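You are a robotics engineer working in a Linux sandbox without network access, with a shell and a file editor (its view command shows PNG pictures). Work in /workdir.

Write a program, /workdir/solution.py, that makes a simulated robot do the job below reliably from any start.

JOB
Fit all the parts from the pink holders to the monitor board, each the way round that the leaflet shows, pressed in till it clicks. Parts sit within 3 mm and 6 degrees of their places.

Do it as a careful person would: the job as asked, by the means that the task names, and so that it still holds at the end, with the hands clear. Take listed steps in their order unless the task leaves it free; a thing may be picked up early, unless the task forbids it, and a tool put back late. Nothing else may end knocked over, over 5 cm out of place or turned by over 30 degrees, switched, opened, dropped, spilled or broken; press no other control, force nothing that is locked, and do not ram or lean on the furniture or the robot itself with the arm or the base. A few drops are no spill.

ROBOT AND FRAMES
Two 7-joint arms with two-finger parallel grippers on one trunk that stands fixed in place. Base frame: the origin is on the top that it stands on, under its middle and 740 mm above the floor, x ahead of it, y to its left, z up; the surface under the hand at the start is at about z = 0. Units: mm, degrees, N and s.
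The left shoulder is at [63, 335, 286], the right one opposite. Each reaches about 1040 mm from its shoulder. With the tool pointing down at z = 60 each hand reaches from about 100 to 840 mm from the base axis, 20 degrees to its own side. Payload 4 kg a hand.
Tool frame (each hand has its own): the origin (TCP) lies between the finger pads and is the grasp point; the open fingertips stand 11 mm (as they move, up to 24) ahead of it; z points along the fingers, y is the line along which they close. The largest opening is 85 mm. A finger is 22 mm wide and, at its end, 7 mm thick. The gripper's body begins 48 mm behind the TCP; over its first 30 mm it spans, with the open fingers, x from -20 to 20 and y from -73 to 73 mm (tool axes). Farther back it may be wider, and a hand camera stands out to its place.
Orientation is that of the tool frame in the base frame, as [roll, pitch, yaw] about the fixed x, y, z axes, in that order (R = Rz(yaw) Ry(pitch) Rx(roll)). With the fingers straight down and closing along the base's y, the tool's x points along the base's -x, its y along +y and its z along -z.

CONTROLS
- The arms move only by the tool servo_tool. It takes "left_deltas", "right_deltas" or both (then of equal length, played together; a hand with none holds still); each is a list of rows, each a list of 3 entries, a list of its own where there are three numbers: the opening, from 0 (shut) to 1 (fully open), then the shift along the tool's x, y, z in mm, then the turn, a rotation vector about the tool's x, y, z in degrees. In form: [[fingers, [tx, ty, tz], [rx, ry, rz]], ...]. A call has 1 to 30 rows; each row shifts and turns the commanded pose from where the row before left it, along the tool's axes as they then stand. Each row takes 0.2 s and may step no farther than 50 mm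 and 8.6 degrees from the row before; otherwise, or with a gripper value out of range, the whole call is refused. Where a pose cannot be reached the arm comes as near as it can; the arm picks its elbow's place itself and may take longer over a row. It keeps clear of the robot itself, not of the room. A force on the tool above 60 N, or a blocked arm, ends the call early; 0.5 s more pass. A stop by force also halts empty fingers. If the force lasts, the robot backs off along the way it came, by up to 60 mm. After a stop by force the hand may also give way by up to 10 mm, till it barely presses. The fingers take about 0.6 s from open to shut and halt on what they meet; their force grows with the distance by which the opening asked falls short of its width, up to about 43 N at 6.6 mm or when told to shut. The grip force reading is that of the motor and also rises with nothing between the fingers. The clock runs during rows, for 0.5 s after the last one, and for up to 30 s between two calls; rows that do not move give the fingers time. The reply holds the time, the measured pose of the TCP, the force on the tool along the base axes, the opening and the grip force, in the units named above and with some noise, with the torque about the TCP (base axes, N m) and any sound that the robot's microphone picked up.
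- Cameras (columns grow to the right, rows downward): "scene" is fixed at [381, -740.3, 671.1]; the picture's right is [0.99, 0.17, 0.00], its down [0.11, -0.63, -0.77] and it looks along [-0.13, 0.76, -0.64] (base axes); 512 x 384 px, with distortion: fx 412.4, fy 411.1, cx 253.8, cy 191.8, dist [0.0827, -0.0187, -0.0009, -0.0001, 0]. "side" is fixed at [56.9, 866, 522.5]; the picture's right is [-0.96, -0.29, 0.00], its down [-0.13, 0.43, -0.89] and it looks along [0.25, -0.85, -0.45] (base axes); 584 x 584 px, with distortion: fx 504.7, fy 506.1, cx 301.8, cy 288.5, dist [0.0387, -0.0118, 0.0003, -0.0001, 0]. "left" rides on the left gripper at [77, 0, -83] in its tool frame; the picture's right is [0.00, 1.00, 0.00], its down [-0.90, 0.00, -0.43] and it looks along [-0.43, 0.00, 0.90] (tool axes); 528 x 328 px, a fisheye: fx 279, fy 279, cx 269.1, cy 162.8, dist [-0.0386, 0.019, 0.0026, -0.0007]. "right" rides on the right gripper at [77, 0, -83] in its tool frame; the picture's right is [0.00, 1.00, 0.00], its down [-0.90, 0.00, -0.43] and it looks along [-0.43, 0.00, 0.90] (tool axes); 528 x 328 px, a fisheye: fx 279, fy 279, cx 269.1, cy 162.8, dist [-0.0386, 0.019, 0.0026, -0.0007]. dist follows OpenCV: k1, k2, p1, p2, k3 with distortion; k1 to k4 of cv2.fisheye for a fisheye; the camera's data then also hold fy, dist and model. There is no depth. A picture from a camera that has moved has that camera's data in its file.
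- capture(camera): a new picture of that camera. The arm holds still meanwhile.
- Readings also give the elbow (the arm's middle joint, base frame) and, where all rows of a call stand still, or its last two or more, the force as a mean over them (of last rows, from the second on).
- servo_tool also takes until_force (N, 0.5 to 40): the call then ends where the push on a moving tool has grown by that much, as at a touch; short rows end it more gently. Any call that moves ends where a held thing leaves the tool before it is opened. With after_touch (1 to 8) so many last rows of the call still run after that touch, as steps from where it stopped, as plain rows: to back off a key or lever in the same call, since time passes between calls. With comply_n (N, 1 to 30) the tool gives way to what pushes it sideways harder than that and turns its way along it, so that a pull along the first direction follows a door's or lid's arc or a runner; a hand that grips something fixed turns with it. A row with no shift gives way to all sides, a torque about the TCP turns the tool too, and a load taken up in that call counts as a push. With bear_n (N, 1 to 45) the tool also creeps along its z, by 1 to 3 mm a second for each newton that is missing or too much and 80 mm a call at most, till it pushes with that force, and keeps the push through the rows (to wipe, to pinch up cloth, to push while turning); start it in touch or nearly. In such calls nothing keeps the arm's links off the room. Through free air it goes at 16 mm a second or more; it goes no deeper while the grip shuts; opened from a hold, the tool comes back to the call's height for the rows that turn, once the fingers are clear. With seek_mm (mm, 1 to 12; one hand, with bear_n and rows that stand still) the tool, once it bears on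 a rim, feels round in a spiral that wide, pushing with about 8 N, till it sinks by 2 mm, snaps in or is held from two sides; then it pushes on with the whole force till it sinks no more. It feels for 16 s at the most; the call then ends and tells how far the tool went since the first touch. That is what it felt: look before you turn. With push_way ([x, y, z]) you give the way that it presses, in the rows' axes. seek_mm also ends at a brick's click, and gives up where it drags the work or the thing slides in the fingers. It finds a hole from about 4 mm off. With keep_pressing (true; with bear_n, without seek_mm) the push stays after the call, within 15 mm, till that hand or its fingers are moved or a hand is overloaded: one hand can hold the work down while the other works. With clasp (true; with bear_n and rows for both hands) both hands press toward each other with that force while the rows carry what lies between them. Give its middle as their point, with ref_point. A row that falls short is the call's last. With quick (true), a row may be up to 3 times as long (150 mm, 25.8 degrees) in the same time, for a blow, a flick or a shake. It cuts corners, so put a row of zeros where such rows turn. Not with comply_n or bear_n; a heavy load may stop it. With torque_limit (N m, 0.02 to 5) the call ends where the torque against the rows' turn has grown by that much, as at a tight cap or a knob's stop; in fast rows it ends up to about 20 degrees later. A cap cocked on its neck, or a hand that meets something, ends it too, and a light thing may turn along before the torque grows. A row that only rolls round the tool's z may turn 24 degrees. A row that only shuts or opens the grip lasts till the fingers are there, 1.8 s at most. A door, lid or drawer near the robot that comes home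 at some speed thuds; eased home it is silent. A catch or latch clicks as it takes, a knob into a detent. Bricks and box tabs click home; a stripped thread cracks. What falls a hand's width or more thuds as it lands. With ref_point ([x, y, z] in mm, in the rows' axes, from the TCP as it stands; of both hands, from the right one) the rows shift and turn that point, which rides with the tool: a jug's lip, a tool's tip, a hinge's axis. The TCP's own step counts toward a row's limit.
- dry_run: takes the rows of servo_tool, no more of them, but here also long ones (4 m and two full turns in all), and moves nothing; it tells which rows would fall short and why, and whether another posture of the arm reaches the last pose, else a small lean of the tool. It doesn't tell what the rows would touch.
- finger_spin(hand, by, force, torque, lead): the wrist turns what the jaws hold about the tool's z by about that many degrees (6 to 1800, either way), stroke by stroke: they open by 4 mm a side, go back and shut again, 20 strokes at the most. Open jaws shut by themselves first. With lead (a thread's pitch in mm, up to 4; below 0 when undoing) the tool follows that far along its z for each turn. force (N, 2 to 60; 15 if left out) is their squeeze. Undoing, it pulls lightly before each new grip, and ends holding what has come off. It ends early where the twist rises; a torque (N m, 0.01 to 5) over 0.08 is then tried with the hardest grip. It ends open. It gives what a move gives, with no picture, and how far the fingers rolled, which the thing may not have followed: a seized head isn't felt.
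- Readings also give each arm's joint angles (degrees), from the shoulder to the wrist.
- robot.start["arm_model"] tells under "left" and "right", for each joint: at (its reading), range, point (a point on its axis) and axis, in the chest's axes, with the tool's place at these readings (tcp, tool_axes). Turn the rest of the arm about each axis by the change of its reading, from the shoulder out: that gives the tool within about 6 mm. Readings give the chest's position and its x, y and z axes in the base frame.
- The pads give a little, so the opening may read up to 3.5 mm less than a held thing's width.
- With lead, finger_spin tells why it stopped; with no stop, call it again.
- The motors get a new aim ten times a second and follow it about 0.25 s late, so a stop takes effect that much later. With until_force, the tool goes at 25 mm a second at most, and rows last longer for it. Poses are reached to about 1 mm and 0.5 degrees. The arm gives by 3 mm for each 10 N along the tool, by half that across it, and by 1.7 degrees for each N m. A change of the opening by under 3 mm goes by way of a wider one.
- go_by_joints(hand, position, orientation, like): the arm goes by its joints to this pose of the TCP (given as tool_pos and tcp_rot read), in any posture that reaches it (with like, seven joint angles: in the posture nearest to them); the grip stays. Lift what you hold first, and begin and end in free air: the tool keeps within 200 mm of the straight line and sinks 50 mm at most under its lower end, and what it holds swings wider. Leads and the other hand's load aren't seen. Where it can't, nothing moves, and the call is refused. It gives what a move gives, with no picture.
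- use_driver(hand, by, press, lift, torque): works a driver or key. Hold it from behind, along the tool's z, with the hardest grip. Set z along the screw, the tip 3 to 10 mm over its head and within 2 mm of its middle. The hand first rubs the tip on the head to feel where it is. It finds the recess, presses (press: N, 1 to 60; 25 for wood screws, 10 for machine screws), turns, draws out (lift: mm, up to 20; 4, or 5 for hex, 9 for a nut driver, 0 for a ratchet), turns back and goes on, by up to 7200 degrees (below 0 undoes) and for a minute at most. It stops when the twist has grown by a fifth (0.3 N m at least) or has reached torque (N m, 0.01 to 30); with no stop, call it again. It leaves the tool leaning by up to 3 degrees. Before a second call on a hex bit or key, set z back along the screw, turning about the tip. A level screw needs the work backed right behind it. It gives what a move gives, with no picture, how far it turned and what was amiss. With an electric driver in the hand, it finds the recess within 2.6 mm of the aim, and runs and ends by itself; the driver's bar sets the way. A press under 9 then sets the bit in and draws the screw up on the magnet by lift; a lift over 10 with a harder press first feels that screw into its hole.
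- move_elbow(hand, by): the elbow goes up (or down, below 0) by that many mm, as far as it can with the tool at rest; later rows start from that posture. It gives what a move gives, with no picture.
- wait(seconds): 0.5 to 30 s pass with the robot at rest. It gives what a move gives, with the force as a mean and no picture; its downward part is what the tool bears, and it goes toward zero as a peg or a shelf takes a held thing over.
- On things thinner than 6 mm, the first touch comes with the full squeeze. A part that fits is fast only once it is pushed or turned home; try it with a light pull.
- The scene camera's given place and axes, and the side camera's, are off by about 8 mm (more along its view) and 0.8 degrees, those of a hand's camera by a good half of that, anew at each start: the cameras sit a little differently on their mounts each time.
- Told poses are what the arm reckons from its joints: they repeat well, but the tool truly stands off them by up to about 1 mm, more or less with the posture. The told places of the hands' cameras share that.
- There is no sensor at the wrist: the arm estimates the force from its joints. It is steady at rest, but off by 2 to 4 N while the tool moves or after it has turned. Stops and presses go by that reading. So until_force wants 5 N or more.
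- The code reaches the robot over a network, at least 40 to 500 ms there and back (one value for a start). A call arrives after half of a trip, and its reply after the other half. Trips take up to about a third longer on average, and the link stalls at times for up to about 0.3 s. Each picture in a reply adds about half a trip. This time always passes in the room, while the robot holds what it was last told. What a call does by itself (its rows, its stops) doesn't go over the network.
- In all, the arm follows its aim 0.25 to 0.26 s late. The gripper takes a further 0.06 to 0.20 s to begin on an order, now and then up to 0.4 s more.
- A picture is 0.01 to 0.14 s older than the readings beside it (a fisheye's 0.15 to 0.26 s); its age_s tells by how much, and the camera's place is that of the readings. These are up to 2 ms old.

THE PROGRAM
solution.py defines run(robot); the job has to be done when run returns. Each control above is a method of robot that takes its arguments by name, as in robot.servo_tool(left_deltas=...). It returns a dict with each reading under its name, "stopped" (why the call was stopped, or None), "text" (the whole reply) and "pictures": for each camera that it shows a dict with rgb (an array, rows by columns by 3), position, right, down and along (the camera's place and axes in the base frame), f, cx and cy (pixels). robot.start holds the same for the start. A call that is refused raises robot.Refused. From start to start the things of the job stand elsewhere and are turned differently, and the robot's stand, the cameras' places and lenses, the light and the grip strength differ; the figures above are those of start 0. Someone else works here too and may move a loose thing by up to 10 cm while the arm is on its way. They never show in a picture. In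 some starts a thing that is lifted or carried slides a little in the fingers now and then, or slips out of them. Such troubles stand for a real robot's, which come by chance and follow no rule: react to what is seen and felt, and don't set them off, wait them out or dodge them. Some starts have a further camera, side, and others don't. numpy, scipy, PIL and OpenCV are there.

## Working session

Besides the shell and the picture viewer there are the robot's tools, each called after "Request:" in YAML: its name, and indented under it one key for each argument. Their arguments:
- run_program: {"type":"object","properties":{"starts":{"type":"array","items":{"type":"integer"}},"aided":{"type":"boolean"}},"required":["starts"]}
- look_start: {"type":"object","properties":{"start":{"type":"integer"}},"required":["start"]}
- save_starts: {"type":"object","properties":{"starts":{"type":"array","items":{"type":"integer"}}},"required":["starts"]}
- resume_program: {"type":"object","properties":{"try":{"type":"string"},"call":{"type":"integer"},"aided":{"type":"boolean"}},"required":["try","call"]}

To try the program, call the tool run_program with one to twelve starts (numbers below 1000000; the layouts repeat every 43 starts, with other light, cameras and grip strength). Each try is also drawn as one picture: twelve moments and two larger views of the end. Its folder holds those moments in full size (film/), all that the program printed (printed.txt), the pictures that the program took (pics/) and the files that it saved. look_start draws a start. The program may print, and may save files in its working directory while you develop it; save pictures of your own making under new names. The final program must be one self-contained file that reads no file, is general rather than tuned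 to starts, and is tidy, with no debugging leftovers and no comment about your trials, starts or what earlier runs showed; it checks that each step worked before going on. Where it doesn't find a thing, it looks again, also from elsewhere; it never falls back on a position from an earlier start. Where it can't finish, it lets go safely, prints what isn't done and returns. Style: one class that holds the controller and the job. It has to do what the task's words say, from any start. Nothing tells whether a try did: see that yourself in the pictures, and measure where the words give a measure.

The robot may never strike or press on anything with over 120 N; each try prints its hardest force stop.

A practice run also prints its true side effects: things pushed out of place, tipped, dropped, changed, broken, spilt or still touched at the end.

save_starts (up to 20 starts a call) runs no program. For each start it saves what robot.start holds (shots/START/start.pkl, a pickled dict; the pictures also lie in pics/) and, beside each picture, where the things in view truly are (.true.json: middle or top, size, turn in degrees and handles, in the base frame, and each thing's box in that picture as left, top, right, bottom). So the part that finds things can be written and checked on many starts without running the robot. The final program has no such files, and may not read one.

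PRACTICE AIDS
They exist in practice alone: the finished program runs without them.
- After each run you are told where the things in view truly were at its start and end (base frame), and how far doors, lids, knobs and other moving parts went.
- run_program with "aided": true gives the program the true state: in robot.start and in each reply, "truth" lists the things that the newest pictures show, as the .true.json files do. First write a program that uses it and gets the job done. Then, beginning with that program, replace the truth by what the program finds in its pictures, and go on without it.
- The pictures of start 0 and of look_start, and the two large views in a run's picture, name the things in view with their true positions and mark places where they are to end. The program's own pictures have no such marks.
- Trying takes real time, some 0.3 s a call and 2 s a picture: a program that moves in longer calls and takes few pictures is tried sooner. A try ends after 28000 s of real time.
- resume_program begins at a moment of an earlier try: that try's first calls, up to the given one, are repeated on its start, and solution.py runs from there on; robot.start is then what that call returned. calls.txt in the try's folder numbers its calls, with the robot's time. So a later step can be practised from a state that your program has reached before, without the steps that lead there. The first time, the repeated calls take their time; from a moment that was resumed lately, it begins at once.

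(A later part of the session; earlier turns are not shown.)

```bash
cd /workdir; cat > tools/base.py <<'E'
import numpy as np, cv2, math, pickle, time, os
from scipy.spatial.transform import Rotation as Rot
DOWN=np.diag([-1.0,1.0,-1.0])
def rz(d): return Rot.from_euler('z',d,degrees=True).as_matrix()
def ry(d): return Rot.from_euler('y',d,degrees=True).as_matrix()
def rx(d): return Rot.from_euler('x',d,degrees=True).as_matrix()
class Ctl:
    def __init__(s,robot):
        s.r=robot; s.last=robot.start; s.grip={'left':1.0,'right':1.0}; s.log=[]
    def pose(s,h):
        return np.array(s.last[h+'_tool_pos'],float), Rot.from_euler('xyz',s.last[h+'_tcp_rot'],degrees=True).as_matrix()
    def rows(s,h,p,R,g,step=45,turn=8):
        p0,R0=s.pose(h); p=np.array(p,float)
        rv=Rot.from_matrix(R0.T@R).as_rotvec(degrees=True)
        n=max(1,math.ceil(np.linalg.norm(p-p0)/step),math.ceil(np.linalg.norm(rv)/turn))
        out=[]; Rc=R0
        for i in range(n):
            out.append([g,(Rc.T@(p-p0)/n).tolist(),(rv/n).tolist()])
            Rc=Rc@Rot.from_rotvec(rv/n,degrees=True).as_matrix()
        return out
    def move(s,h,p,R=None,g=None,step=45,turn=8,**kw):
        if R is None: R=s.pose(h)[1]
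        if g is not None: s.grip[h]=g
        rows=s.rows(h,p,R,s.grip[h],step,turn)
        for i in range(0,len(rows),30):
            s.last=s.r.servo_tool(**{h+'_deltas':rows[i:i+30]},**kw)
            if s.last['stopped']: print('STOP',s.last['stopped']); break
        return s.last
    def snap(s,h,name):
        s.last=s.r.wait(seconds=0.5)
        r=s.r.capture(camera=h)
        pic=r['pictures'][h]
        s.log.append((name,pic,{k:v for k,v in r.items() if k!='pictures'}))
        pickle.dump(s.log,open('log.pkl','wb'))
        return pic
E
cat tools/base.py > solution.py; cat >> solution.py <<'E'
def look(c,h,campos,target_dir_pitch,yaw=0):
    R=rz(yaw)@ry(-target_dir_pitch)@DOWN
    p=np.array(campos)-R@np.array([77,0,-83.])
    r=c.move(h,p,R)
    print(p, r[h+'_tool_pos'],r[h+'_tcp_rot'],list(r['pictures']))
def run(robot):
    print(os.getcwd(), os.path.exists('/workdir/tools/base.py'))
    c=Ctl(robot)
    r=c.move('right',[364,-50,344],DOWN)
    print(r['text']); print(r.keys())
    for (x,z) in [(400,290),(370,200)]:
      for y in (-80,50,180):
        look(c,'right',[x,y,z],38)
        c.snap('right',f'leaf')
    c.move('right',[330,55,250],DOWN)
    look(c,'right',[355,55,220],-25.5); c.snap('right','board')
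    for y in (-15,55,125):
      for x in (320,390):
        look(c,'right',[x,y,160],-25.5); c.snap('right','board')
    look(c,'right',[355,55,320],0)
E
```

```text
(no output)
```

Request:
run_program:
  starts: [8]
  aided: true

```text
start 8: the program ran to its end; ended at 46 s after 42 calls; force stops 0; side effects: none; picture: runs/005_start8/film.png
truly, at the start (base frame, mm): cell sensing card middle [325.0, 327.0, 26.0], turned -90.0 degrees; cell sensing card middle [399.0, -256.0, 26.0], turned 83.0 degrees; cell sensing card middle [338.0, -249.0, 26.0], turned -97.0 degrees; purple controller module middle [390.0, 420.0, 9.0], turned -13.0 degrees; display module middle [245.0, 375.0, 10.0], turned -141.0 degrees; red clock module middle [189.0, -149.0, 12.0], turned 130.0 degrees; round black buzzer middle [163.0, 291.0, 11.0], turned -121.0 degrees; silver knob middle [194.0, -52.0, 9.0], turned 29.0 degrees; blue relay middle [499.0, 344.0, 17.0], turned 1.0 degrees; blue relay middle [516.0, -208.0, 17.0], turned 21.0 degrees; red blade fuse middle [210.0, 132.0, 2.0], turned 7.0 degrees; yellow blade fuse middle [367.0, -176.0, 7.0], turned 108.0 degrees; green terminal plug middle [226.0, 9.0, 12.0], turned 57.0 degrees; orange terminal plug middle [389.0, 353.0, 17.0], turned 72.0 degrees; monitor main board middle [355.0, 55.0, 19.0], turned -90.0 degrees; monitor board leaflet middle [608.0, 53.0, 133.0], turned -92.0 degrees
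truly, at the end (base frame, mm): cell sensing card middle [325.0, 327.0, 26.0], turned -90.0 degrees; cell sensing card middle [399.0, -256.0, 26.0], turned 83.0 degrees; cell sensing card middle [338.0, -249.0, 26.0], turned -97.0 degrees; purple controller module middle [390.0, 420.0, 9.0], turned -13.0 degrees; display module middle [245.0, 375.0, 10.0], turned -141.0 degrees; red clock module middle [189.0, -149.0, 12.0], turned 130.0 degrees; round black buzzer middle [163.0, 291.0, 11.0], turned -121.0 degrees; silver knob middle [194.0, -52.0, 9.0], turned 29.0 degrees; blue relay middle [499.0, 344.0, 17.0], turned 1.0 degrees; blue relay middle [516.0, -208.0, 17.0], turned 21.0 degrees; red blade fuse middle [210.0, 132.0, 2.0], turned 7.0 degrees; yellow blade fuse middle [367.0, -176.0, 7.0], turned 108.0 degrees; green terminal plug middle [226.0, 9.0, 12.0], turned 57.0 degrees; orange terminal plug middle [389.0, 353.0, 17.0], turned 72.0 degrees; monitor board leaflet middle [608.0, 53.0, 133.0], turned -92.0 degrees; monitor main board middle [355.0, 55.0, 19.0], turned -90.0 degrees
/workdir/runs/005_start8 True
t: 1.4
left_tool_pos: [405.8, 534.6, 320.9]
left_tcp_rot: [-180.0, 0.0, 180.0]
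left_ft_force: [-1.0, -1.3, -0.3]
left_torque: [0.23, -0.1, 0.1]
left_opening: 85.2
left_grasp_force: 0.0
left_joint angles: [-8.6, 13.4, 28.7, 89.9, -6.5, 78.4, -142.2]
left_elbow: [158.9, 350.9, 694.1]
right_tool_pos: [363.3, -50.7, 344.4]
right_tcp_rot: [179.9, 0.0, -180.0]
right_ft_force: [0.7, 0.9, 0.8]
right_torque: [-0.13, 0.09, 0.12]
right_opening: 85.2
right_grasp_force: 0.0
right_joint angles: [43.8, 13.7, 1.9, 83.7, -0.5, 82.5, 138.1]
right_elbow: [136.1, -264.8, 694.1]
right joints allow a turn about the tool's z of: [360.0, -40.0]
chest position: [-0.1, -0.0, 285.6]
chest axes: [[1.0, -0.0001, 0.0], [0.0001, 1.0, 0.0], [0.0, 0.0, 1.0]]
dict_keys(['stopped', 'text', 't', 'left_tool_pos', 'left_tcp_rot', 'left_ft_force', 'left_torque', 'left_opening', 'left_grasp_force', 'left_joint angles', 'left_elbow', 'right_tool_pos', 'right_tcp_rot', 'right_ft_force', 'right_torque', 'right_opening', 'right_grasp_force', 'right_joint angles', 'right_elbow', "right joints allow a turn about the tool's z of", 'chest position', 'chest axes', 'truth', 'pictures'])
[511.77673048 -80.         272.00104105] [512.6, -80.3, 271.4] [-179.7, 37.8, -180.0] []
[511.77673048  50.         272.00104105] [511.5, 49.2, 273.0] [180.0, 38.0, -180.0] []
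[511.77673048 180.         272.00104105] [511.9, 180.0, 272.1] [-179.8, 37.9, 180.0] []
[481.77673048 -80.         182.00104105] [481.7, -79.1, 181.4] [179.9, 38.0, -180.0] []
[481.77673048  50.         182.00104105] [481.4, 50.5, 182.3] [-179.9, 37.9, 180.0] []
[481.77673048 180.         182.00104105] [481.4, 180.2, 181.3] [-179.8, 37.9, -180.0] []
[388.76664586  55.         111.93606694] [387.8, 56.7, 111.7] [-180.0, -26.0, 179.8] []
[353.76664586 -15.          51.93606694] [353.8, -15.0, 50.4] [-180.0, -25.6, -179.7] []
[423.76664586 -15.          51.93606694] [423.4, -15.2, 51.8] [179.9, -25.6, 179.9] []
[353.76664586  55.          51.93606694] [353.9, 54.6, 51.7] [179.9, -25.5, 179.9] []
[423.76664586  55.          51.93606694] [423.8, 55.9, 52.3] [179.9, -25.5, 179.9] []
[353.76664586 125.          51.93606694] [353.3, 124.3, 51.3] [-179.9, -25.5, -179.7] []
[423.76664586 125.          51.93606694] [423.5, 124.8, 52.0] [-179.9, -25.5, 179.9] []
[432.  55. 237.] [432.3, 54.5, 237.3] [179.7, -0.1, 180.0] []
```

```bash
cd /workdir; ls runs/005_start8 runs/005_start8/*/; cat runs/005_start8/calls.txt | head -20; cat > tools/up.py <<'E'
import cv2,sys,numpy as np
# up.py scale cols files...
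sc=float(sys.argv[1]); cols=int(sys.argv[2]); ims=[]
for f in sys.argv[3:]:
    im=cv2.imread(f)
    if 'left' in f or 'right' in f: im=im[::-1,::-1]
    ims.append(cv2.resize(im,None,fx=sc,fy=sc,interpolation=cv2.INTER_CUBIC))
while len(ims)%cols: ims.append(ims[0]*0)
cv2.imwrite('view/m.png',np.vstack([np.hstack(ims[i:i+cols]) for i in range(0,len(ims),cols)]))
E
python3 tools/up.py 1.2 3 $(ls runs/005_start8/pics/*right.png | head -7 | tail -6)
```

```text
runs/005_start8:
calls.txt
film
film.png
log.pkl
pics
printed.txt
solution.py

runs/005_start8/film/:
00_0s.png
01_7s.png
02_7s.png
03_13s.png
04_19s.png
05_24s.png
06_24s.png
07_30s.png
08_37s.png
09_43s.png
10_43s.png
11_46s.png

runs/005_start8/pics/:
000_left.json
000_left.png
000_right.json
000_right.png
000_scene.json
000_scene.png
000_side.json
000_side.png
004_right.json
004_right.png
008_right.json
008_right.png
011_right.json
011_right.png
015_right.json
015_right.png
018_right.json
018_right.png
022_right.json
022_right.png
027_right.json
027_right.png
030_right.json
030_right.png
034_right.json
034_right.png
037_right.json
037_right.png
041_right.json
041_right.png
044_right.json
044_right.png
048_right.json
048_right.png
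1 1.4 s servo_tool
2 3.1 s servo_tool
3 4.3 s wait
4 4.5 s capture
5 6.6 s servo_tool
6 7.8 s wait
7 8.0 s capture
8 9.4 s servo_tool
9 10.6 s wait
10 10.8 s capture
11 13.2 s servo_tool
12 14.3 s wait
13 14.5 s capture
14 15.9 s servo_tool
15 17.1 s wait
16 17.3 s capture
17 18.8 s servo_tool
18 20.0 s wait
19 20.2 s capture
20 22.0 s servo_tool
```

View /workdir/view/m.png

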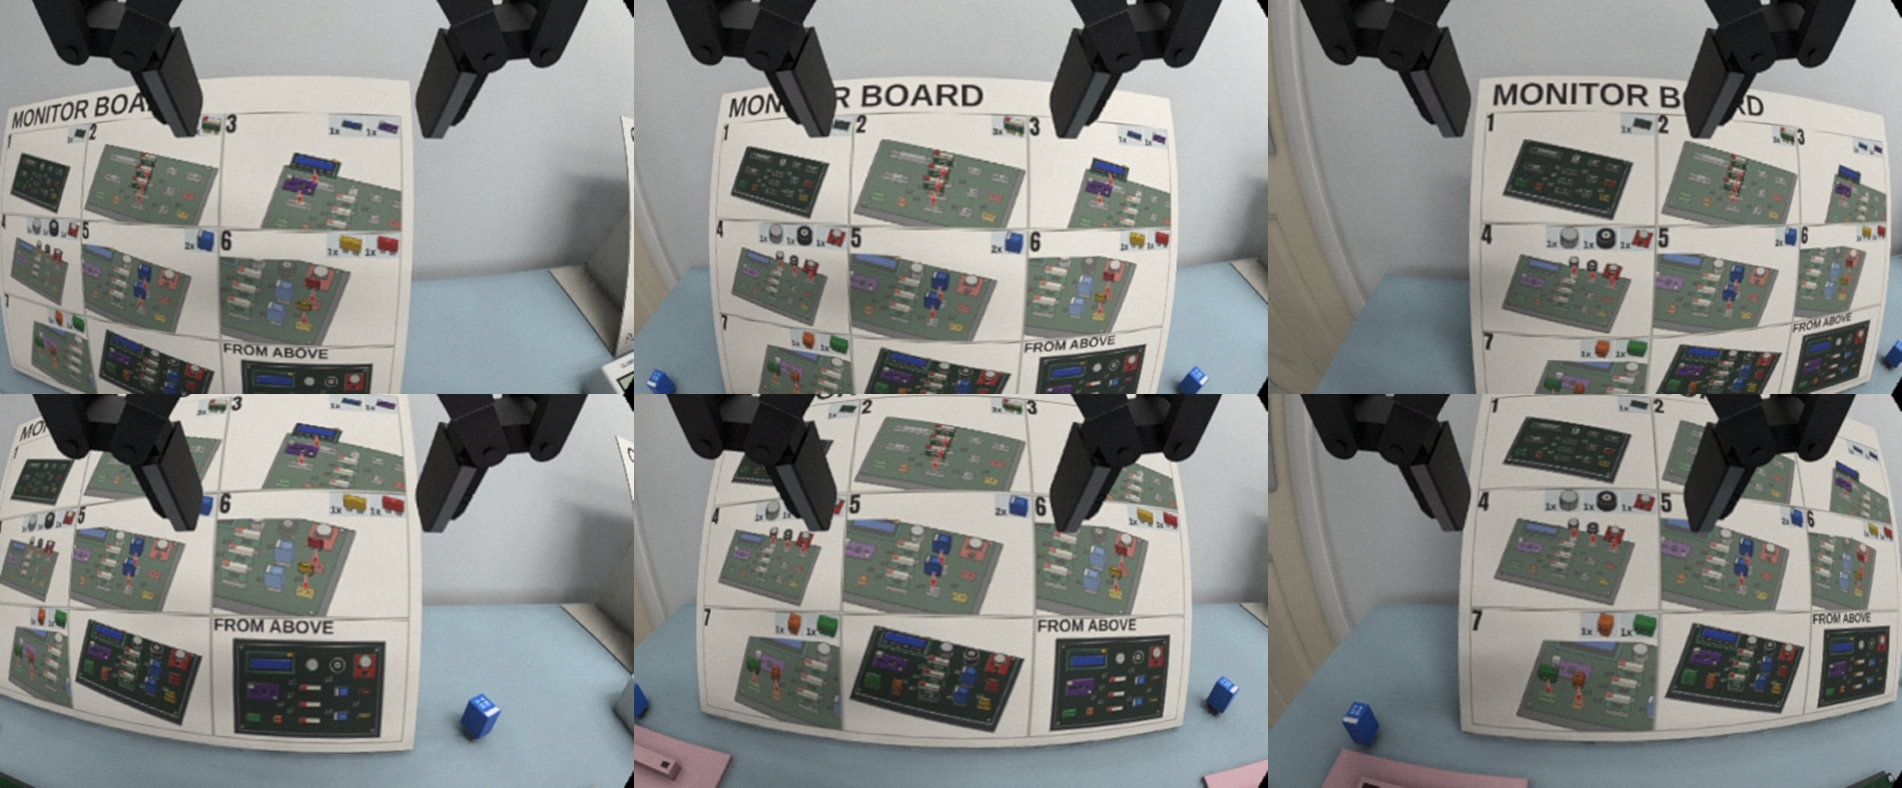

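View /workdir/runs/005_start8/film.png

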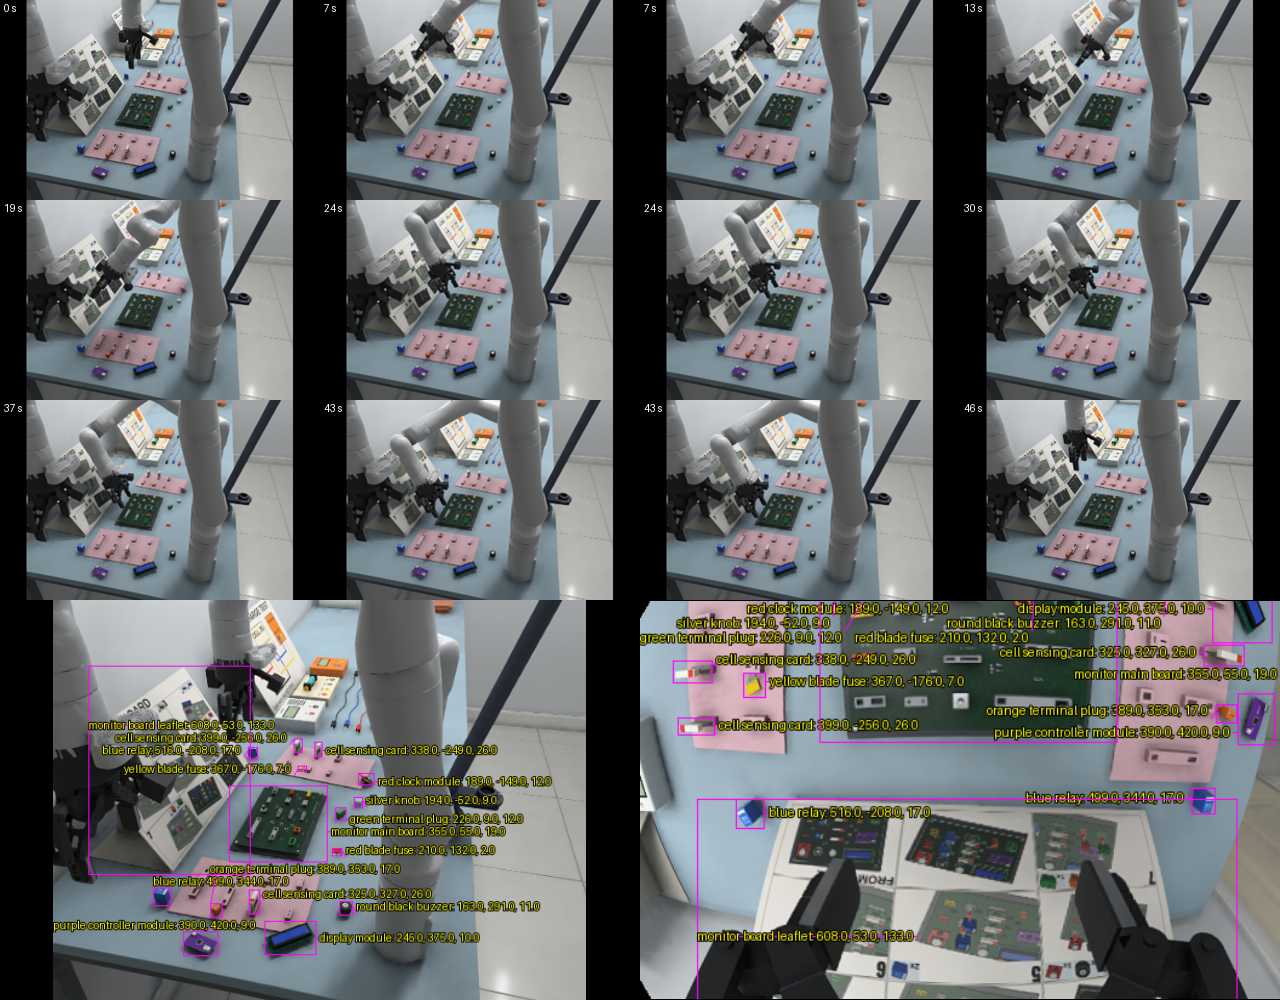

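```bash
cd /workdir; python3 tools/up.py 1.8 2 $(ls runs/005_start8/pics/*right.png | tail -6)
```

```text
(no output)
```

View /workdir/view/m.png

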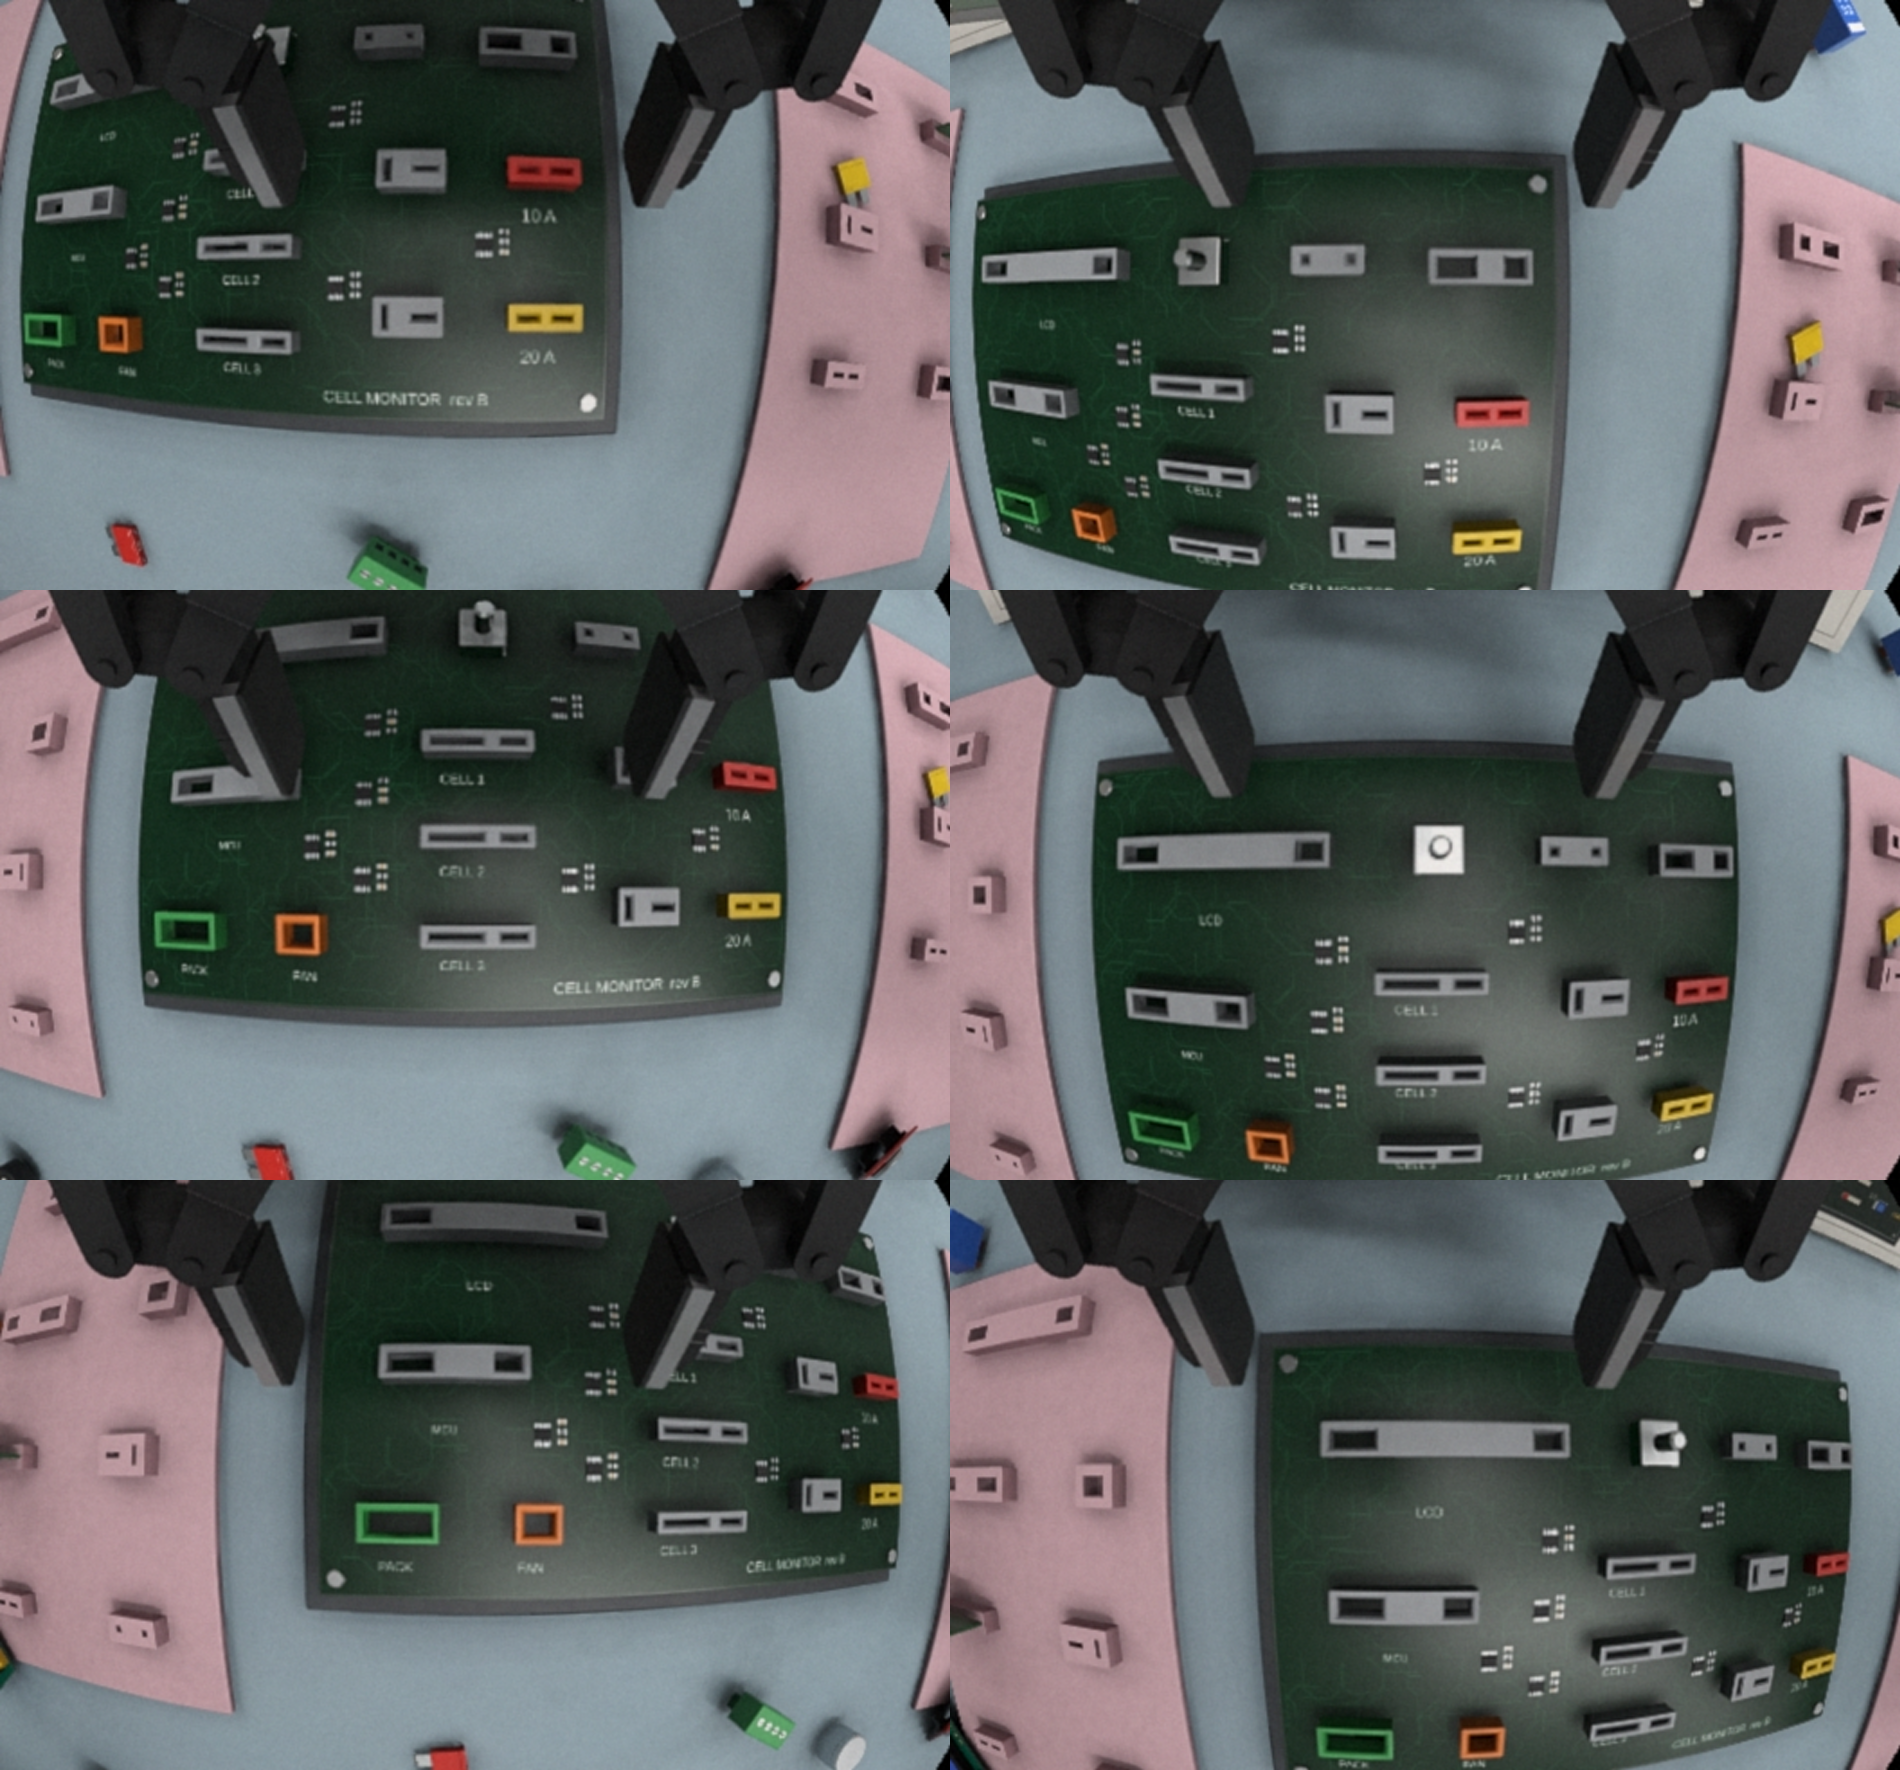

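```bash
cd /workdir; cat > tools/truths.py <<'E'
import json,glob,collections
def truth(s):
    th={}
    for f in glob.glob(f'/workdir/shots/{s}/pics/*.true.json'):
        for t in json.load(open(f))['things']:
            th[(t['name'],tuple(t.get('centre',t.get('top',[]))))]=t
    return [t for k,t in sorted(th.items())]
E
python3 - <<'E'
import sys; sys.path.insert(0,'tools')
from truths import *
by=collections.defaultdict(list)
for s in range(43):
    for t in truth(s): by[t['name']].append((s,t))
for n in by:
    if any(a in n for a in ('board','holder','lever')): continue
    print('==',n,by[n][0][1]['size'])
    print('   '+'; '.join(f"{s}:{int(t['centre'][0])},{int(t['centre'][1])},{int(t['centre'][2])} y{int(t['yaw'])}"+(f" T{t['tilt']}" if t['tilt'] else '') for s,t in by[n]))
E
```

```text
== blue relay [23.0, 16.0, 33.0]
   0:185,228,17 y148; 0:285,-198,22 y-101; 1:168,75,17 y-169; 1:333,411,17 y-176; 2:227,-205,22 y14; 2:417,104,17 y-4; 3:285,286,22 y-38; 3:476,99,17 y141; 4:325,-283,8 y-16 T90; 4:450,205,22 y-180; 5:172,-51,17 y-100; 5:190,401,17 y85; 6:239,250,22 y111; 6:389,-228,13 y6 T90; 7:127,-98,17 y44; 7:450,297,22 y-74; 8:499,344,17 y1; 8:516,-208,17 y21; 9:153,-58,17 y-17; 9:167,26,17 y28; 10:209,6,17 y-28; 10:505,-232,17 y-65; 11:333,-135,10 y-159 T74; 11:481,310,17 y58; 12:126,-184,17 y42; 12:159,-89,17 y-61; 13:168,164,17 y-40; 13:479,-232,22 y-52; 14:178,67,17 y-179; 14:369,-324,17 y-59; 15:126,31,17 y-155; 15:482,161,17 y-40; 16:115,77,17 y22; 16:224,159,17 y-128; 17:154,159,17 y20; 17:496,288,12 y-12 T90; 18:166,55,17 y114; 18:521,324,17 y-72; 19:149,179,17 y173; 19:210,-108,17 y-156; 20:57,-169,17 y-75; 20:391,346,17 y-64; 21:239,-158,22 y-164; 21:524,275,17 y115; 22:332,435,17 y-165; 22:622,-190,17 y-55; 23:134,52,17 y69; 23:424,110,17 y0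; 24:134,204,17 y25; 24:306,-151,13 y91 T90; 25:134,72,17 y157; 25:150,284,8 y89 T90; 26:322,-375,17 y-6; 26:322,367,17 y-15; 27:151,-158,17 y-168; 27:223,408,17 y-59; 28:149,35,17 y-149; 28:362,249,13 y9 T90; 29:254,-177,22 y-112; 29:480,327,8 y27 T90; 30:196,90,17 y139; 30:470,36,17 y131; 31:75,-154,17 y-154; 31:100,231,17 y-88; 32:236,-218,22 y94; 32:437,282,22 y-107; 33:226,-44,17 y-46; 33:295,-144,17 y167; 34:148,74,17 y75; 34:185,141,17 y-147; 35:132,185,17 y155; 35:391,-130,12 y4 T90; 36:205,204,17 y52; 36:212,0,17 y-83; 37:152,64,17 y-82; 37:273,-115,22 y-95; 38:224,415,17 y96; 38:287,-135,22 y142; 39:220,-132,22 y-15; 39:221,-40,17 y177; 40:108,-163,17 y-118; 40:233,220,22 y148; 41:414,164,22 y-46; 41:439,-49,17 y177; 42:117,40,17 y-158; 42:466,17,17 y-76
== cell sensing card [34.0, 8.0, 37.0]
   0:325,327,26 y-90; 0:383,-207,26 y-86; 0:445,-203,26 y94; 1:275,327,26 y-90; 1:337,-211,26 y-91; 1:399,-212,26 y89; 2:254,269,26 y-89; 2:337,-273,26 y-86; 2:399,-269,26 y94; 3:325,327,26 y-90; 3:380,-213,26 y-93; 3:442,-217,26 y87; 4:342,318,26 y-90; 4:354,-222,26 y-85; 4:415,-217,26 y95; 5:325,327,26 y-90; 5:395,-207,26 y-90; 5:457,-207,26 y90; 6:263,292,26 y-86; 6:333,-267,26 y-90; 6:395,-267,26 y90; 7:325,277,26 y-90; 7:385,-279,26 y-93; 7:447,-282,26 y87; 8:325,327,26 y-90; 8:338,-249,26 y-97; 8:399,-256,26 y83; 9:328,321,26 y-88; 9:378,-217,26 y-88; 9:440,-214,26 y92; 10:314,318,26 y-91; 10:383,-217,26 y-90; 10:445,-217,26 y90; 11:275,277,26 y-90; 11:333,-267,26 y-90; 11:395,-267,26 y90; 12:254,279,26 y-91; 12:342,-263,26 y-86; 12:404,-260,26 y94; 13:341,361,26 y-88; 13:383,-217,26 y-90; 13:445,-217,26 y90; 14:295,338,26 y-95; 14:385,-209,26 y-90; 14:447,-210,26 y90; 15:325,327,26 y-90; 15:383,-217,26 y-90; 15:445,-217,26 y90; 16:337,331,26 y-86; 16:341,-213,26 y-94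; 16:403,-218,26 y86; 17:325,327,26 y-90; 17:331,-245,26 y-75; 17:390,-228,26 y105; 18:325,327,26 y-90; 18:394,-230,26 y-86; 18:456,-226,26 y94; 19:334,270,26 y-88; 19:383,-265,26 y-91; 19:445,-266,26 y89; 20:286,267,26 y-88; 20:333,-267,26 y-90; 20:395,-267,26 y90; 21:275,277,26 y-90; 21:333,-267,26 y-90; 21:395,-267,26 y90; 22:336,316,26 y-92; 22:383,-217,26 y-90; 22:445,-217,26 y90; 23:266,370,26 y-91; 23:299,-172,26 y-77; 23:359,-157,26 y103; 24:281,-231,26 y-87; 24:312,330,26 y-90; 24:343,-229,26 y93; 25:275,277,26 y-90; 25:335,-312,26 y-99; 25:396,-323,26 y81; 26:268,266,26 y-90; 26:333,-267,26 y-90; 26:395,-267,26 y90; 27:325,327,26 y-90; 27:390,-223,26 y-91; 27:452,-224,26 y89; 28:275,277,26 y-90; 28:315,-255,26 y-89; 28:377,-254,26 y91; 29:340,267,26 y-89; 29:377,-268,26 y-86; 29:439,-264,26 y94; 30:332,314,26 y-88; 30:371,-214,26 y-94; 30:433,-218,26 y86; 31:280,309,26 y-100; 31:333,-267,26 y-90; 31:395,-267,26 y90; 32:345,348,26 y-94; 32:367,-215,26 y-90; 32:429,-215,26 y90; 33:325,277,26 y-90; 33:383,-267,26 y-90; 33:445,-267,26 y90; 34:278,368,26 y-87; 34:333,-167,26 y-90; 34:395,-167,26 y90; 35:275,277,26 y-90; 35:333,-267,26 y-90; 35:395,-267,26 y90; 36:325,327,26 y-90; 36:383,-210,26 y-95; 36:445,-215,26 y85; 37:295,320,26 y-89; 37:391,-209,26 y-93; 37:453,-212,26 y87; 38:325,327,26 y-90; 38:383,-217,26 y-90; 38:445,-217,26 y90; 39:306,-260,26 y-106; 39:321,324,26 y-91; 39:366,-277,26 y74; 40:275,277,26 y-90; 40:347,-281,26 y-92; 40:409,-283,26 y88; 41:275,277,26 y-90; 41:302,-260,26 y-89; 41:364,-259,26 y91; 42:299,345,26 y-92; 42:363,-242,26 y-69; 42:421,-220,26 y111
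== display module [80.0, 36.0, 19.0]
   0:543,358,10 y76; 1:400,287,18 y-90; 2:240,376,10 y-8; 3:328,414,10 y-126; 4:362,411,10 y67; 5:488,316,13 y81 T46; 6:166,350,12 y99 T29; 7:110,62,10 y68; 8:245,375,10 y-141; 9:534,344,10 y-97; 10:179,382,10 y-176; 11:332,367,10 y-156; 12:153,189,12 y42 T5; 13:150,46,10 y165; 14:444,333,12 y172 T22; 15:477,3,10 y82; 16:234,68,10 y93; 17:588,343,10 y-67; 18:358,381,10 y-2; 19:443,371,10 y0; 20:66,221,10 y-161; 21:42,201,10 y92; 22:452,402,10 y180; 23:327,369,15 y125; 24:196,379,10 y-146; 25:393,336,12 y118 T29; 26:145,56,10 y-22; 27:158,238,10 y167; 28:108,118,10 y-56; 29:369,364,10 y-19; 30:286,397,10 y-179; 31:159,106,10 y-119; 32:269,403,12 y120 T29; 33:134,193,10 y113; 34:486,437,10 y138; 35:422,360,10 y156; 36:278,342,13 y105 T20; 37:192,300,12 y-74 T5; 38:123,72,10 y102; 39:445,378,13 y110 T5; 40:306,356,10 y70; 41:493,293,10 y164; 42:238,121,10 y88
== green terminal plug [23.0, 12.0, 23.0]
   0:482,-213,17 y-99; 1:27,-167,12 y-165; 2:66,-156,12 y138; 3:155,-85,12 y99; 4:239,-257,17 y104; 5:147,-227,12 y-106; 6:126,-229,12 y21; 7:203,-91,12 y-125; 8:226,9,12 y57; 9:221,153,12 y-19; 10:263,-318,12 y-47; 11:149,-4,12 y-98; 12:250,-296,17 y25; 13:208,-71,12 y-39; 14:126,76,12 y-37; 15:212,-32,12 y-161; 16:514,-190,12 y149; 17:475,-313,12 y110; 18:323,-310,12 y134; 19:306,-230,17 y60; 20:157,-80,12 y-33; 21:186,88,12 y-94; 22:311,-83,6 y-176 T90; 23:426,2,12 y-34; 24:167,-29,12 y-107; 25:346,-211,17 y75 T6; 26:130,-22,12 y7; 27:230,153,12 y140; 28:429,-8,12 y42; 29:403,-155,11 y-132 T90; 30:177,8,12 y-110; 31:335,-133,6 y165 T90; 32:398,-297,12 y-73; 33:198,-272,12 y81; 34:121,-123,12 y57; 35:127,-51,12 y94; 36:353,-242,17 y91; 37:183,-201,12 y33; 38:140,-60,12 y-107; 39:581,-212,12 y-11; 40:266,-171,17 y-133; 41:431,-118,12 y-76;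 42:288,-231,17 y35
== orange terminal plug [13.0, 12.0, 23.0]
   0:469,154,12 y-16; 1:178,158,12 y82; 2:476,278,12 y15; 3:238,300,17 y-7; 4:474,113,12 y140; 5:199,173,12 y42; 6:176,-18,12 y-116; 7:186,107,12 y77; 8:389,353,17 y72; 9:414,315,17 y-27; 10:413,397,12 y167; 11:186,31,12 y-60; 12:202,313,17 y-114; 13:228,202,12 y43; 14:151,-65,12 y16; 15:198,41,12 y-130; 16:463,103,12 y97; 17:136,264,12 y-95; 18:495,284,12 y142; 19:489,95,12 y-169; 20:163,-9,12 y-55; 21:240,208,17 y23; 22:473,121,12 y-156; 23:109,452,12 y172; 24:236,130,12 y-3; 25:148,20,12 y-71; 26:426,4,12 y-31; 27:270,227,17 y47; 28:331,345,12 y1; 29:481,55,12 y-22; 30:468,145,12 y-3; 31:363,190,17 y169; 32:161,259,12 y110; 33:276,238,17 y-34; 34:434,261,17 y-151; 35:40,135,12 y118; 36:368,396,12 y76; 37:460,436,12 y42; 38:203,-36,12 y55; 39:216,182,12 y-64; 40:100,2,12 y-154; 41:377,194,17 y-18; 42:226,289,17 y162
== purple controller module [52.0, 28.0, 18.0]
   0:369,388,9 y174; 1:196,295,13 y106 T38; 2:115,57,9 y6; 3:186,177,9 y-174; 4:440,316,14 y103; 5:349,231,13 y-64 T38; 6:413,361,9 y-157; 7:474,10,9 y-103; 8:390,420,9 y-13; 9:167,192,9 y-72; 10:209,246,12 y-175 T11; 11:18,173,9 y20; 12:430,61,9 y63; 13:471,3,9 y-102; 14:291,428,9 y-139; 15:139,154,9 y66; 16:199,-28,9 y-92; 17:432,409,9 y-118; 18:435,240,13 y173 T38; 19:236,318,12 y104 T9; 20:195,188,12 y155 T33; 21:142,31,9 y7; 22:206,402,9 y82; 23:503,380,9 y-86; 24:470,363,12 y6 T11; 25:34,226,9 y-34; 26:217,369,9 y-145; 27:144,2,9 y175; 28:230,354,9 y2; 29:169,242,9 y-152; 30:465,409,9 y-102; 31:105,-59,9 y82; 32:148,131,9 y131; 33:595,292,9 y154; 34:182,311,12 y-42 T9; 35:343,210,14 y-154 T3; 36:388,274,16 y-43 T7; 37:219,213,15 y31 T6; 38:483,205,9 y-16 T19; 39:322,401,9 y-44; 40:119,208,9 y34; 41:264,357,9 y80; 42:159,349,9 y-109
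== red blade fuse [19.0, 5.0, 19.0]
   0:68,178,2 y-32 T88; 1:274,406,2 y152 T88; 2:153,175,5 y-93 T102; 3:260,381,2 y59 T88; 4:195,165,2 y-98 T88; 5:338,421,2 y-19 T88; 6:157,22,2 y-141 T88; 7:528,282,2 y-99 T88; 8:210,132,2 y7 T88; 9:220,-10,2 y-172 T88; 10:148,148,2 y-93 T88; 11:189,336,2 y-22 T88; 12:330,143,2 y-167 T88; 13:401,236,5 y98 T87; 14:388,206,5 y2 T102; 15:357,195,2 y161 T88; 16:225,315,2 y38 T88; 17:382,211,7 y122 T88; 18:155,147,2 y138 T88; 19:190,146,2 y-11 T88; 20:113,67,2 y-149 T88; 21:191,332,2 y-39 T88; 22:157,338,2 y-6 T88; 23:237,453,2 y47 T88; 24:322,198,2 y-163 T88; 25:249,336,2 y-58 T88; 26:579,217,2 y82 T88; 27:485,175,2 y-18 T88; 28:158,295,2 y44 T88; 29:93,221,2 y103 T88; 30:174,323,2 y99 T88; 31:436,103,2 y-50 T88; 32:269,214,2 y136 T88; 33:399,217,7 y-54 T88; 34:86,203,2 y77 T88; 35:180,327,2 y87 T88; 36:170,295,2 y-128 T88; 37:254,387,2 y-57 T88; 38:213,43,2 y84 T88; 39:389,391,2 y-177 T88; 40:313,234,7 y-90 T88; 41:191,319,5 y-168 T102; 42:451,298,7 y-30 T88
== red clock module [34.0, 38.0, 17.0]
   0:481,-312,8 y143 T29; 1:503,-280,8 y-102 T29; 2:267,-357,8 y-125 T29; 3:202,-10,8 y53 T29; 4:177,7,8 y81 T29; 5:143,-158,8 y-54 T29; 6:435,-317,8 y170 T29; 7:95,-160,8 y58 T29; 8:189,-149,12 y130 T38; 9:269,-132,13 y164 T29; 10:156,-204,8 y-52 T29; 11:525,-315,8 y151 T29; 12:11,-164,8 y70 T29; 13:151,-135,8 y79 T29; 14:402,-156,13 y-7 T2; 15:238,-253,11 y44 T28; 16:176,-141,8 y102 T29; 17:137,-49,8 y57 T29; 18:185,-337,8 y107 T29; 19:187,86,8 y34 T29; 20:448,-345,8 y-48 T29; 21:296,-358,8 y128 T29; 22:206,39,8 y26 T29; 23:226,-215,13 y-21 T1; 24:119,17,8 y106 T29; 25:73,-225,8 y53 T29; 26:132,-156,8 y-160 T29; 27:267,-102,12 y88 T31; 28:467,-299,8 y-61 T29; 29:310,-385,8 y91 T29; 30:269,-327,8 y170 T29; 31:250,-359,8 y-166 T29; 32:122,-106,8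 y-135 T29; 33:412,-145,12 y13 T44; 34:126,-12,8 y72 T29; 35:197,-223,13 y169 T29; 36:523,-270,8 y123 T29; 37:465,-340,8 y132 T29; 38:344,-314,8 y74 T29; 39:314,-146,12 y-17 T44; 40:280,-275,16 y-9 T15; 41:446,10,8 y-95 T29; 42:569,-217,8 y-107 T29
== round black buzzer [23.0, 23.0, 21.0]
   0:179,123,11 y69; 1:430,166,11 y52; 2:311,215,16 y83; 3:439,243,14 y-29 T33; 4:205,110,11 y-68; 5:230,131,11 y-27; 6:224,313,16 y-136; 7:199,15,11 y-10; 8:163,291,11 y-121; 9:218,-63,11 y45; 10:373,392,11 y-179; 11:377,305,16 y145; 12:129,-139,11 y164; 13:253,388,16 y70; 14:185,394,12 y-94 T90; 15:264,407,11 y-60; 16:132,225,11 y93; 17:202,120,11 y-170; 18:261,298,16 y113; 19:269,374,11 y-177; 20:207,343,11 y-156; 21:419,-1,11 y-133; 22:480,256,16 y-68; 23:235,286,16 y-97 T90; 24:374,406,11 y173; 25:98,-37,11 y-46; 26:369,139,13 y-166 T165; 27:207,59,11 y-94; 28:516,264,11 y43; 29:313,219,16 y-172 T90; 30:181,138,11 y-76; 31:163,-71,11 y169; 32:130,193,11 y11; 33:164,28,11 y75; 34:424,330,17 y-124 T90; 35:317,341,11 y-101; 36:153,83,11 y19; 37:211,-43,11 y-132; 38:232,172,11 y-16; 39:473,-39,11 y3; 40:428,15,11 y31; 41:377,303,16 y-12; 42:472,67,11 y175
== silver knob [20.0, 20.0, 17.0]
   0:356,-340,9 y100; 1:318,-313,9 y77; 2:135,-187,9 y-68; 3:123,-32,9 y16; 4:136,33,9 y70; 5:234,8,9 y-144; 6:106,-112,9 y-74; 7:162,-260,9 y117; 8:194,-52,9 y29; 9:420,-306,9 y124; 10:547,-278,9 y27; 11:159,116,9 y37; 12:378,-204,14 y92; 13:425,-289,9 y-73; 14:529,-250,9 y-167; 15:309,-330,9 y159; 16:484,-241,9 y-169; 17:175,0,9 y-16; 18:405,-133,14 y-138; 19:546,-347,9 y165; 20:318,-209,14 y25; 21:183,-167,14 y-145; 22:371,-93,11 y169 T20; 23:125,118,9 y-111; 24:180,113,9 y124; 25:149,-42,9 y5; 26:251,-180,14 y11; 27:273,-263,12 y44 T25; 28:307,-316,9 y-1; 29:199,-65,9 y-126; 30:172,-40,9 y-91; 31:199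,-276,14 y73; 32:222,-92,11 y-83 T20; 33:148,-86,9 y89; 34:149,228,9 y118; 35:258,-366,9 y160; 36:281,-131,14 y71; 37:485,-98,14 y115; 38:414,-167,14 y-35; 39:144,104,9 y114; 40:88,-45,9 y30; 41:264,-331,9 y4; 42:285,-294,14 y-15
== yellow blade fuse [19.0, 5.0, 19.0]
   0:475,107,2 y157 T88; 1:391,-76,2 y10 T88; 2:171,-75,2 y-10 T88; 3:260,-107,7 y9 T88; 4:441,-335,2 y-63 T88; 5:263,-269,2 y-179 T88; 6:421,-36,2 y-121 T88; 7:213,-26,2 y-89 T88; 8:367,-176,7 y108 T88; 9:225,39,2 y5 T88; 10:153,12,2 y-81 T88; 11:121,-223,2 y170 T88; 12:91,-32,2 y-133 T88; 13:208,101,2 y101 T88; 14:83,-38,2 y98 T88; 15:527,-245,2 y86 T88; 16:471,3,2 y-71 T88; 17:305,-271,7 y99 T88; 18:147,-176,2 y75 T88; 19:200,-174,2 y5 T88; 20:472,-253,2 y160 T88; 21:427,-247,7 y159 T88; 22:467,-288,2 y-61 T88; 23:452,-248,2 y91 T88; 24:252,-178,7 y8 T88; 25:291,-172,2 y-14 T88; 26:78,-229,2 y-24 T88; 27:478,-11,2 y21 T88; 28:112,-8,2 y-67 T88; 29:408,-203,7 y11 T88; 30:291,-236,7 y101 T88; 31:494,-296,2 y-116 T88; 32:341,-336,2 y-106 T88; 33:243,109,2 y-91 T88; 34:200,-44,6 y114 T95; 35:426,-123,2 y84 T88; 36:148,-276,2 y172 T88; 37:478,83,2 y58 T88; 38:372,-110,7 y-70 T88; 39:479,91,2 y-90 T88; 40:142,-72,2 y-35 T88; 41:96,-19,2 y-107 T88; 42:480,142,2 y-87 T88
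```

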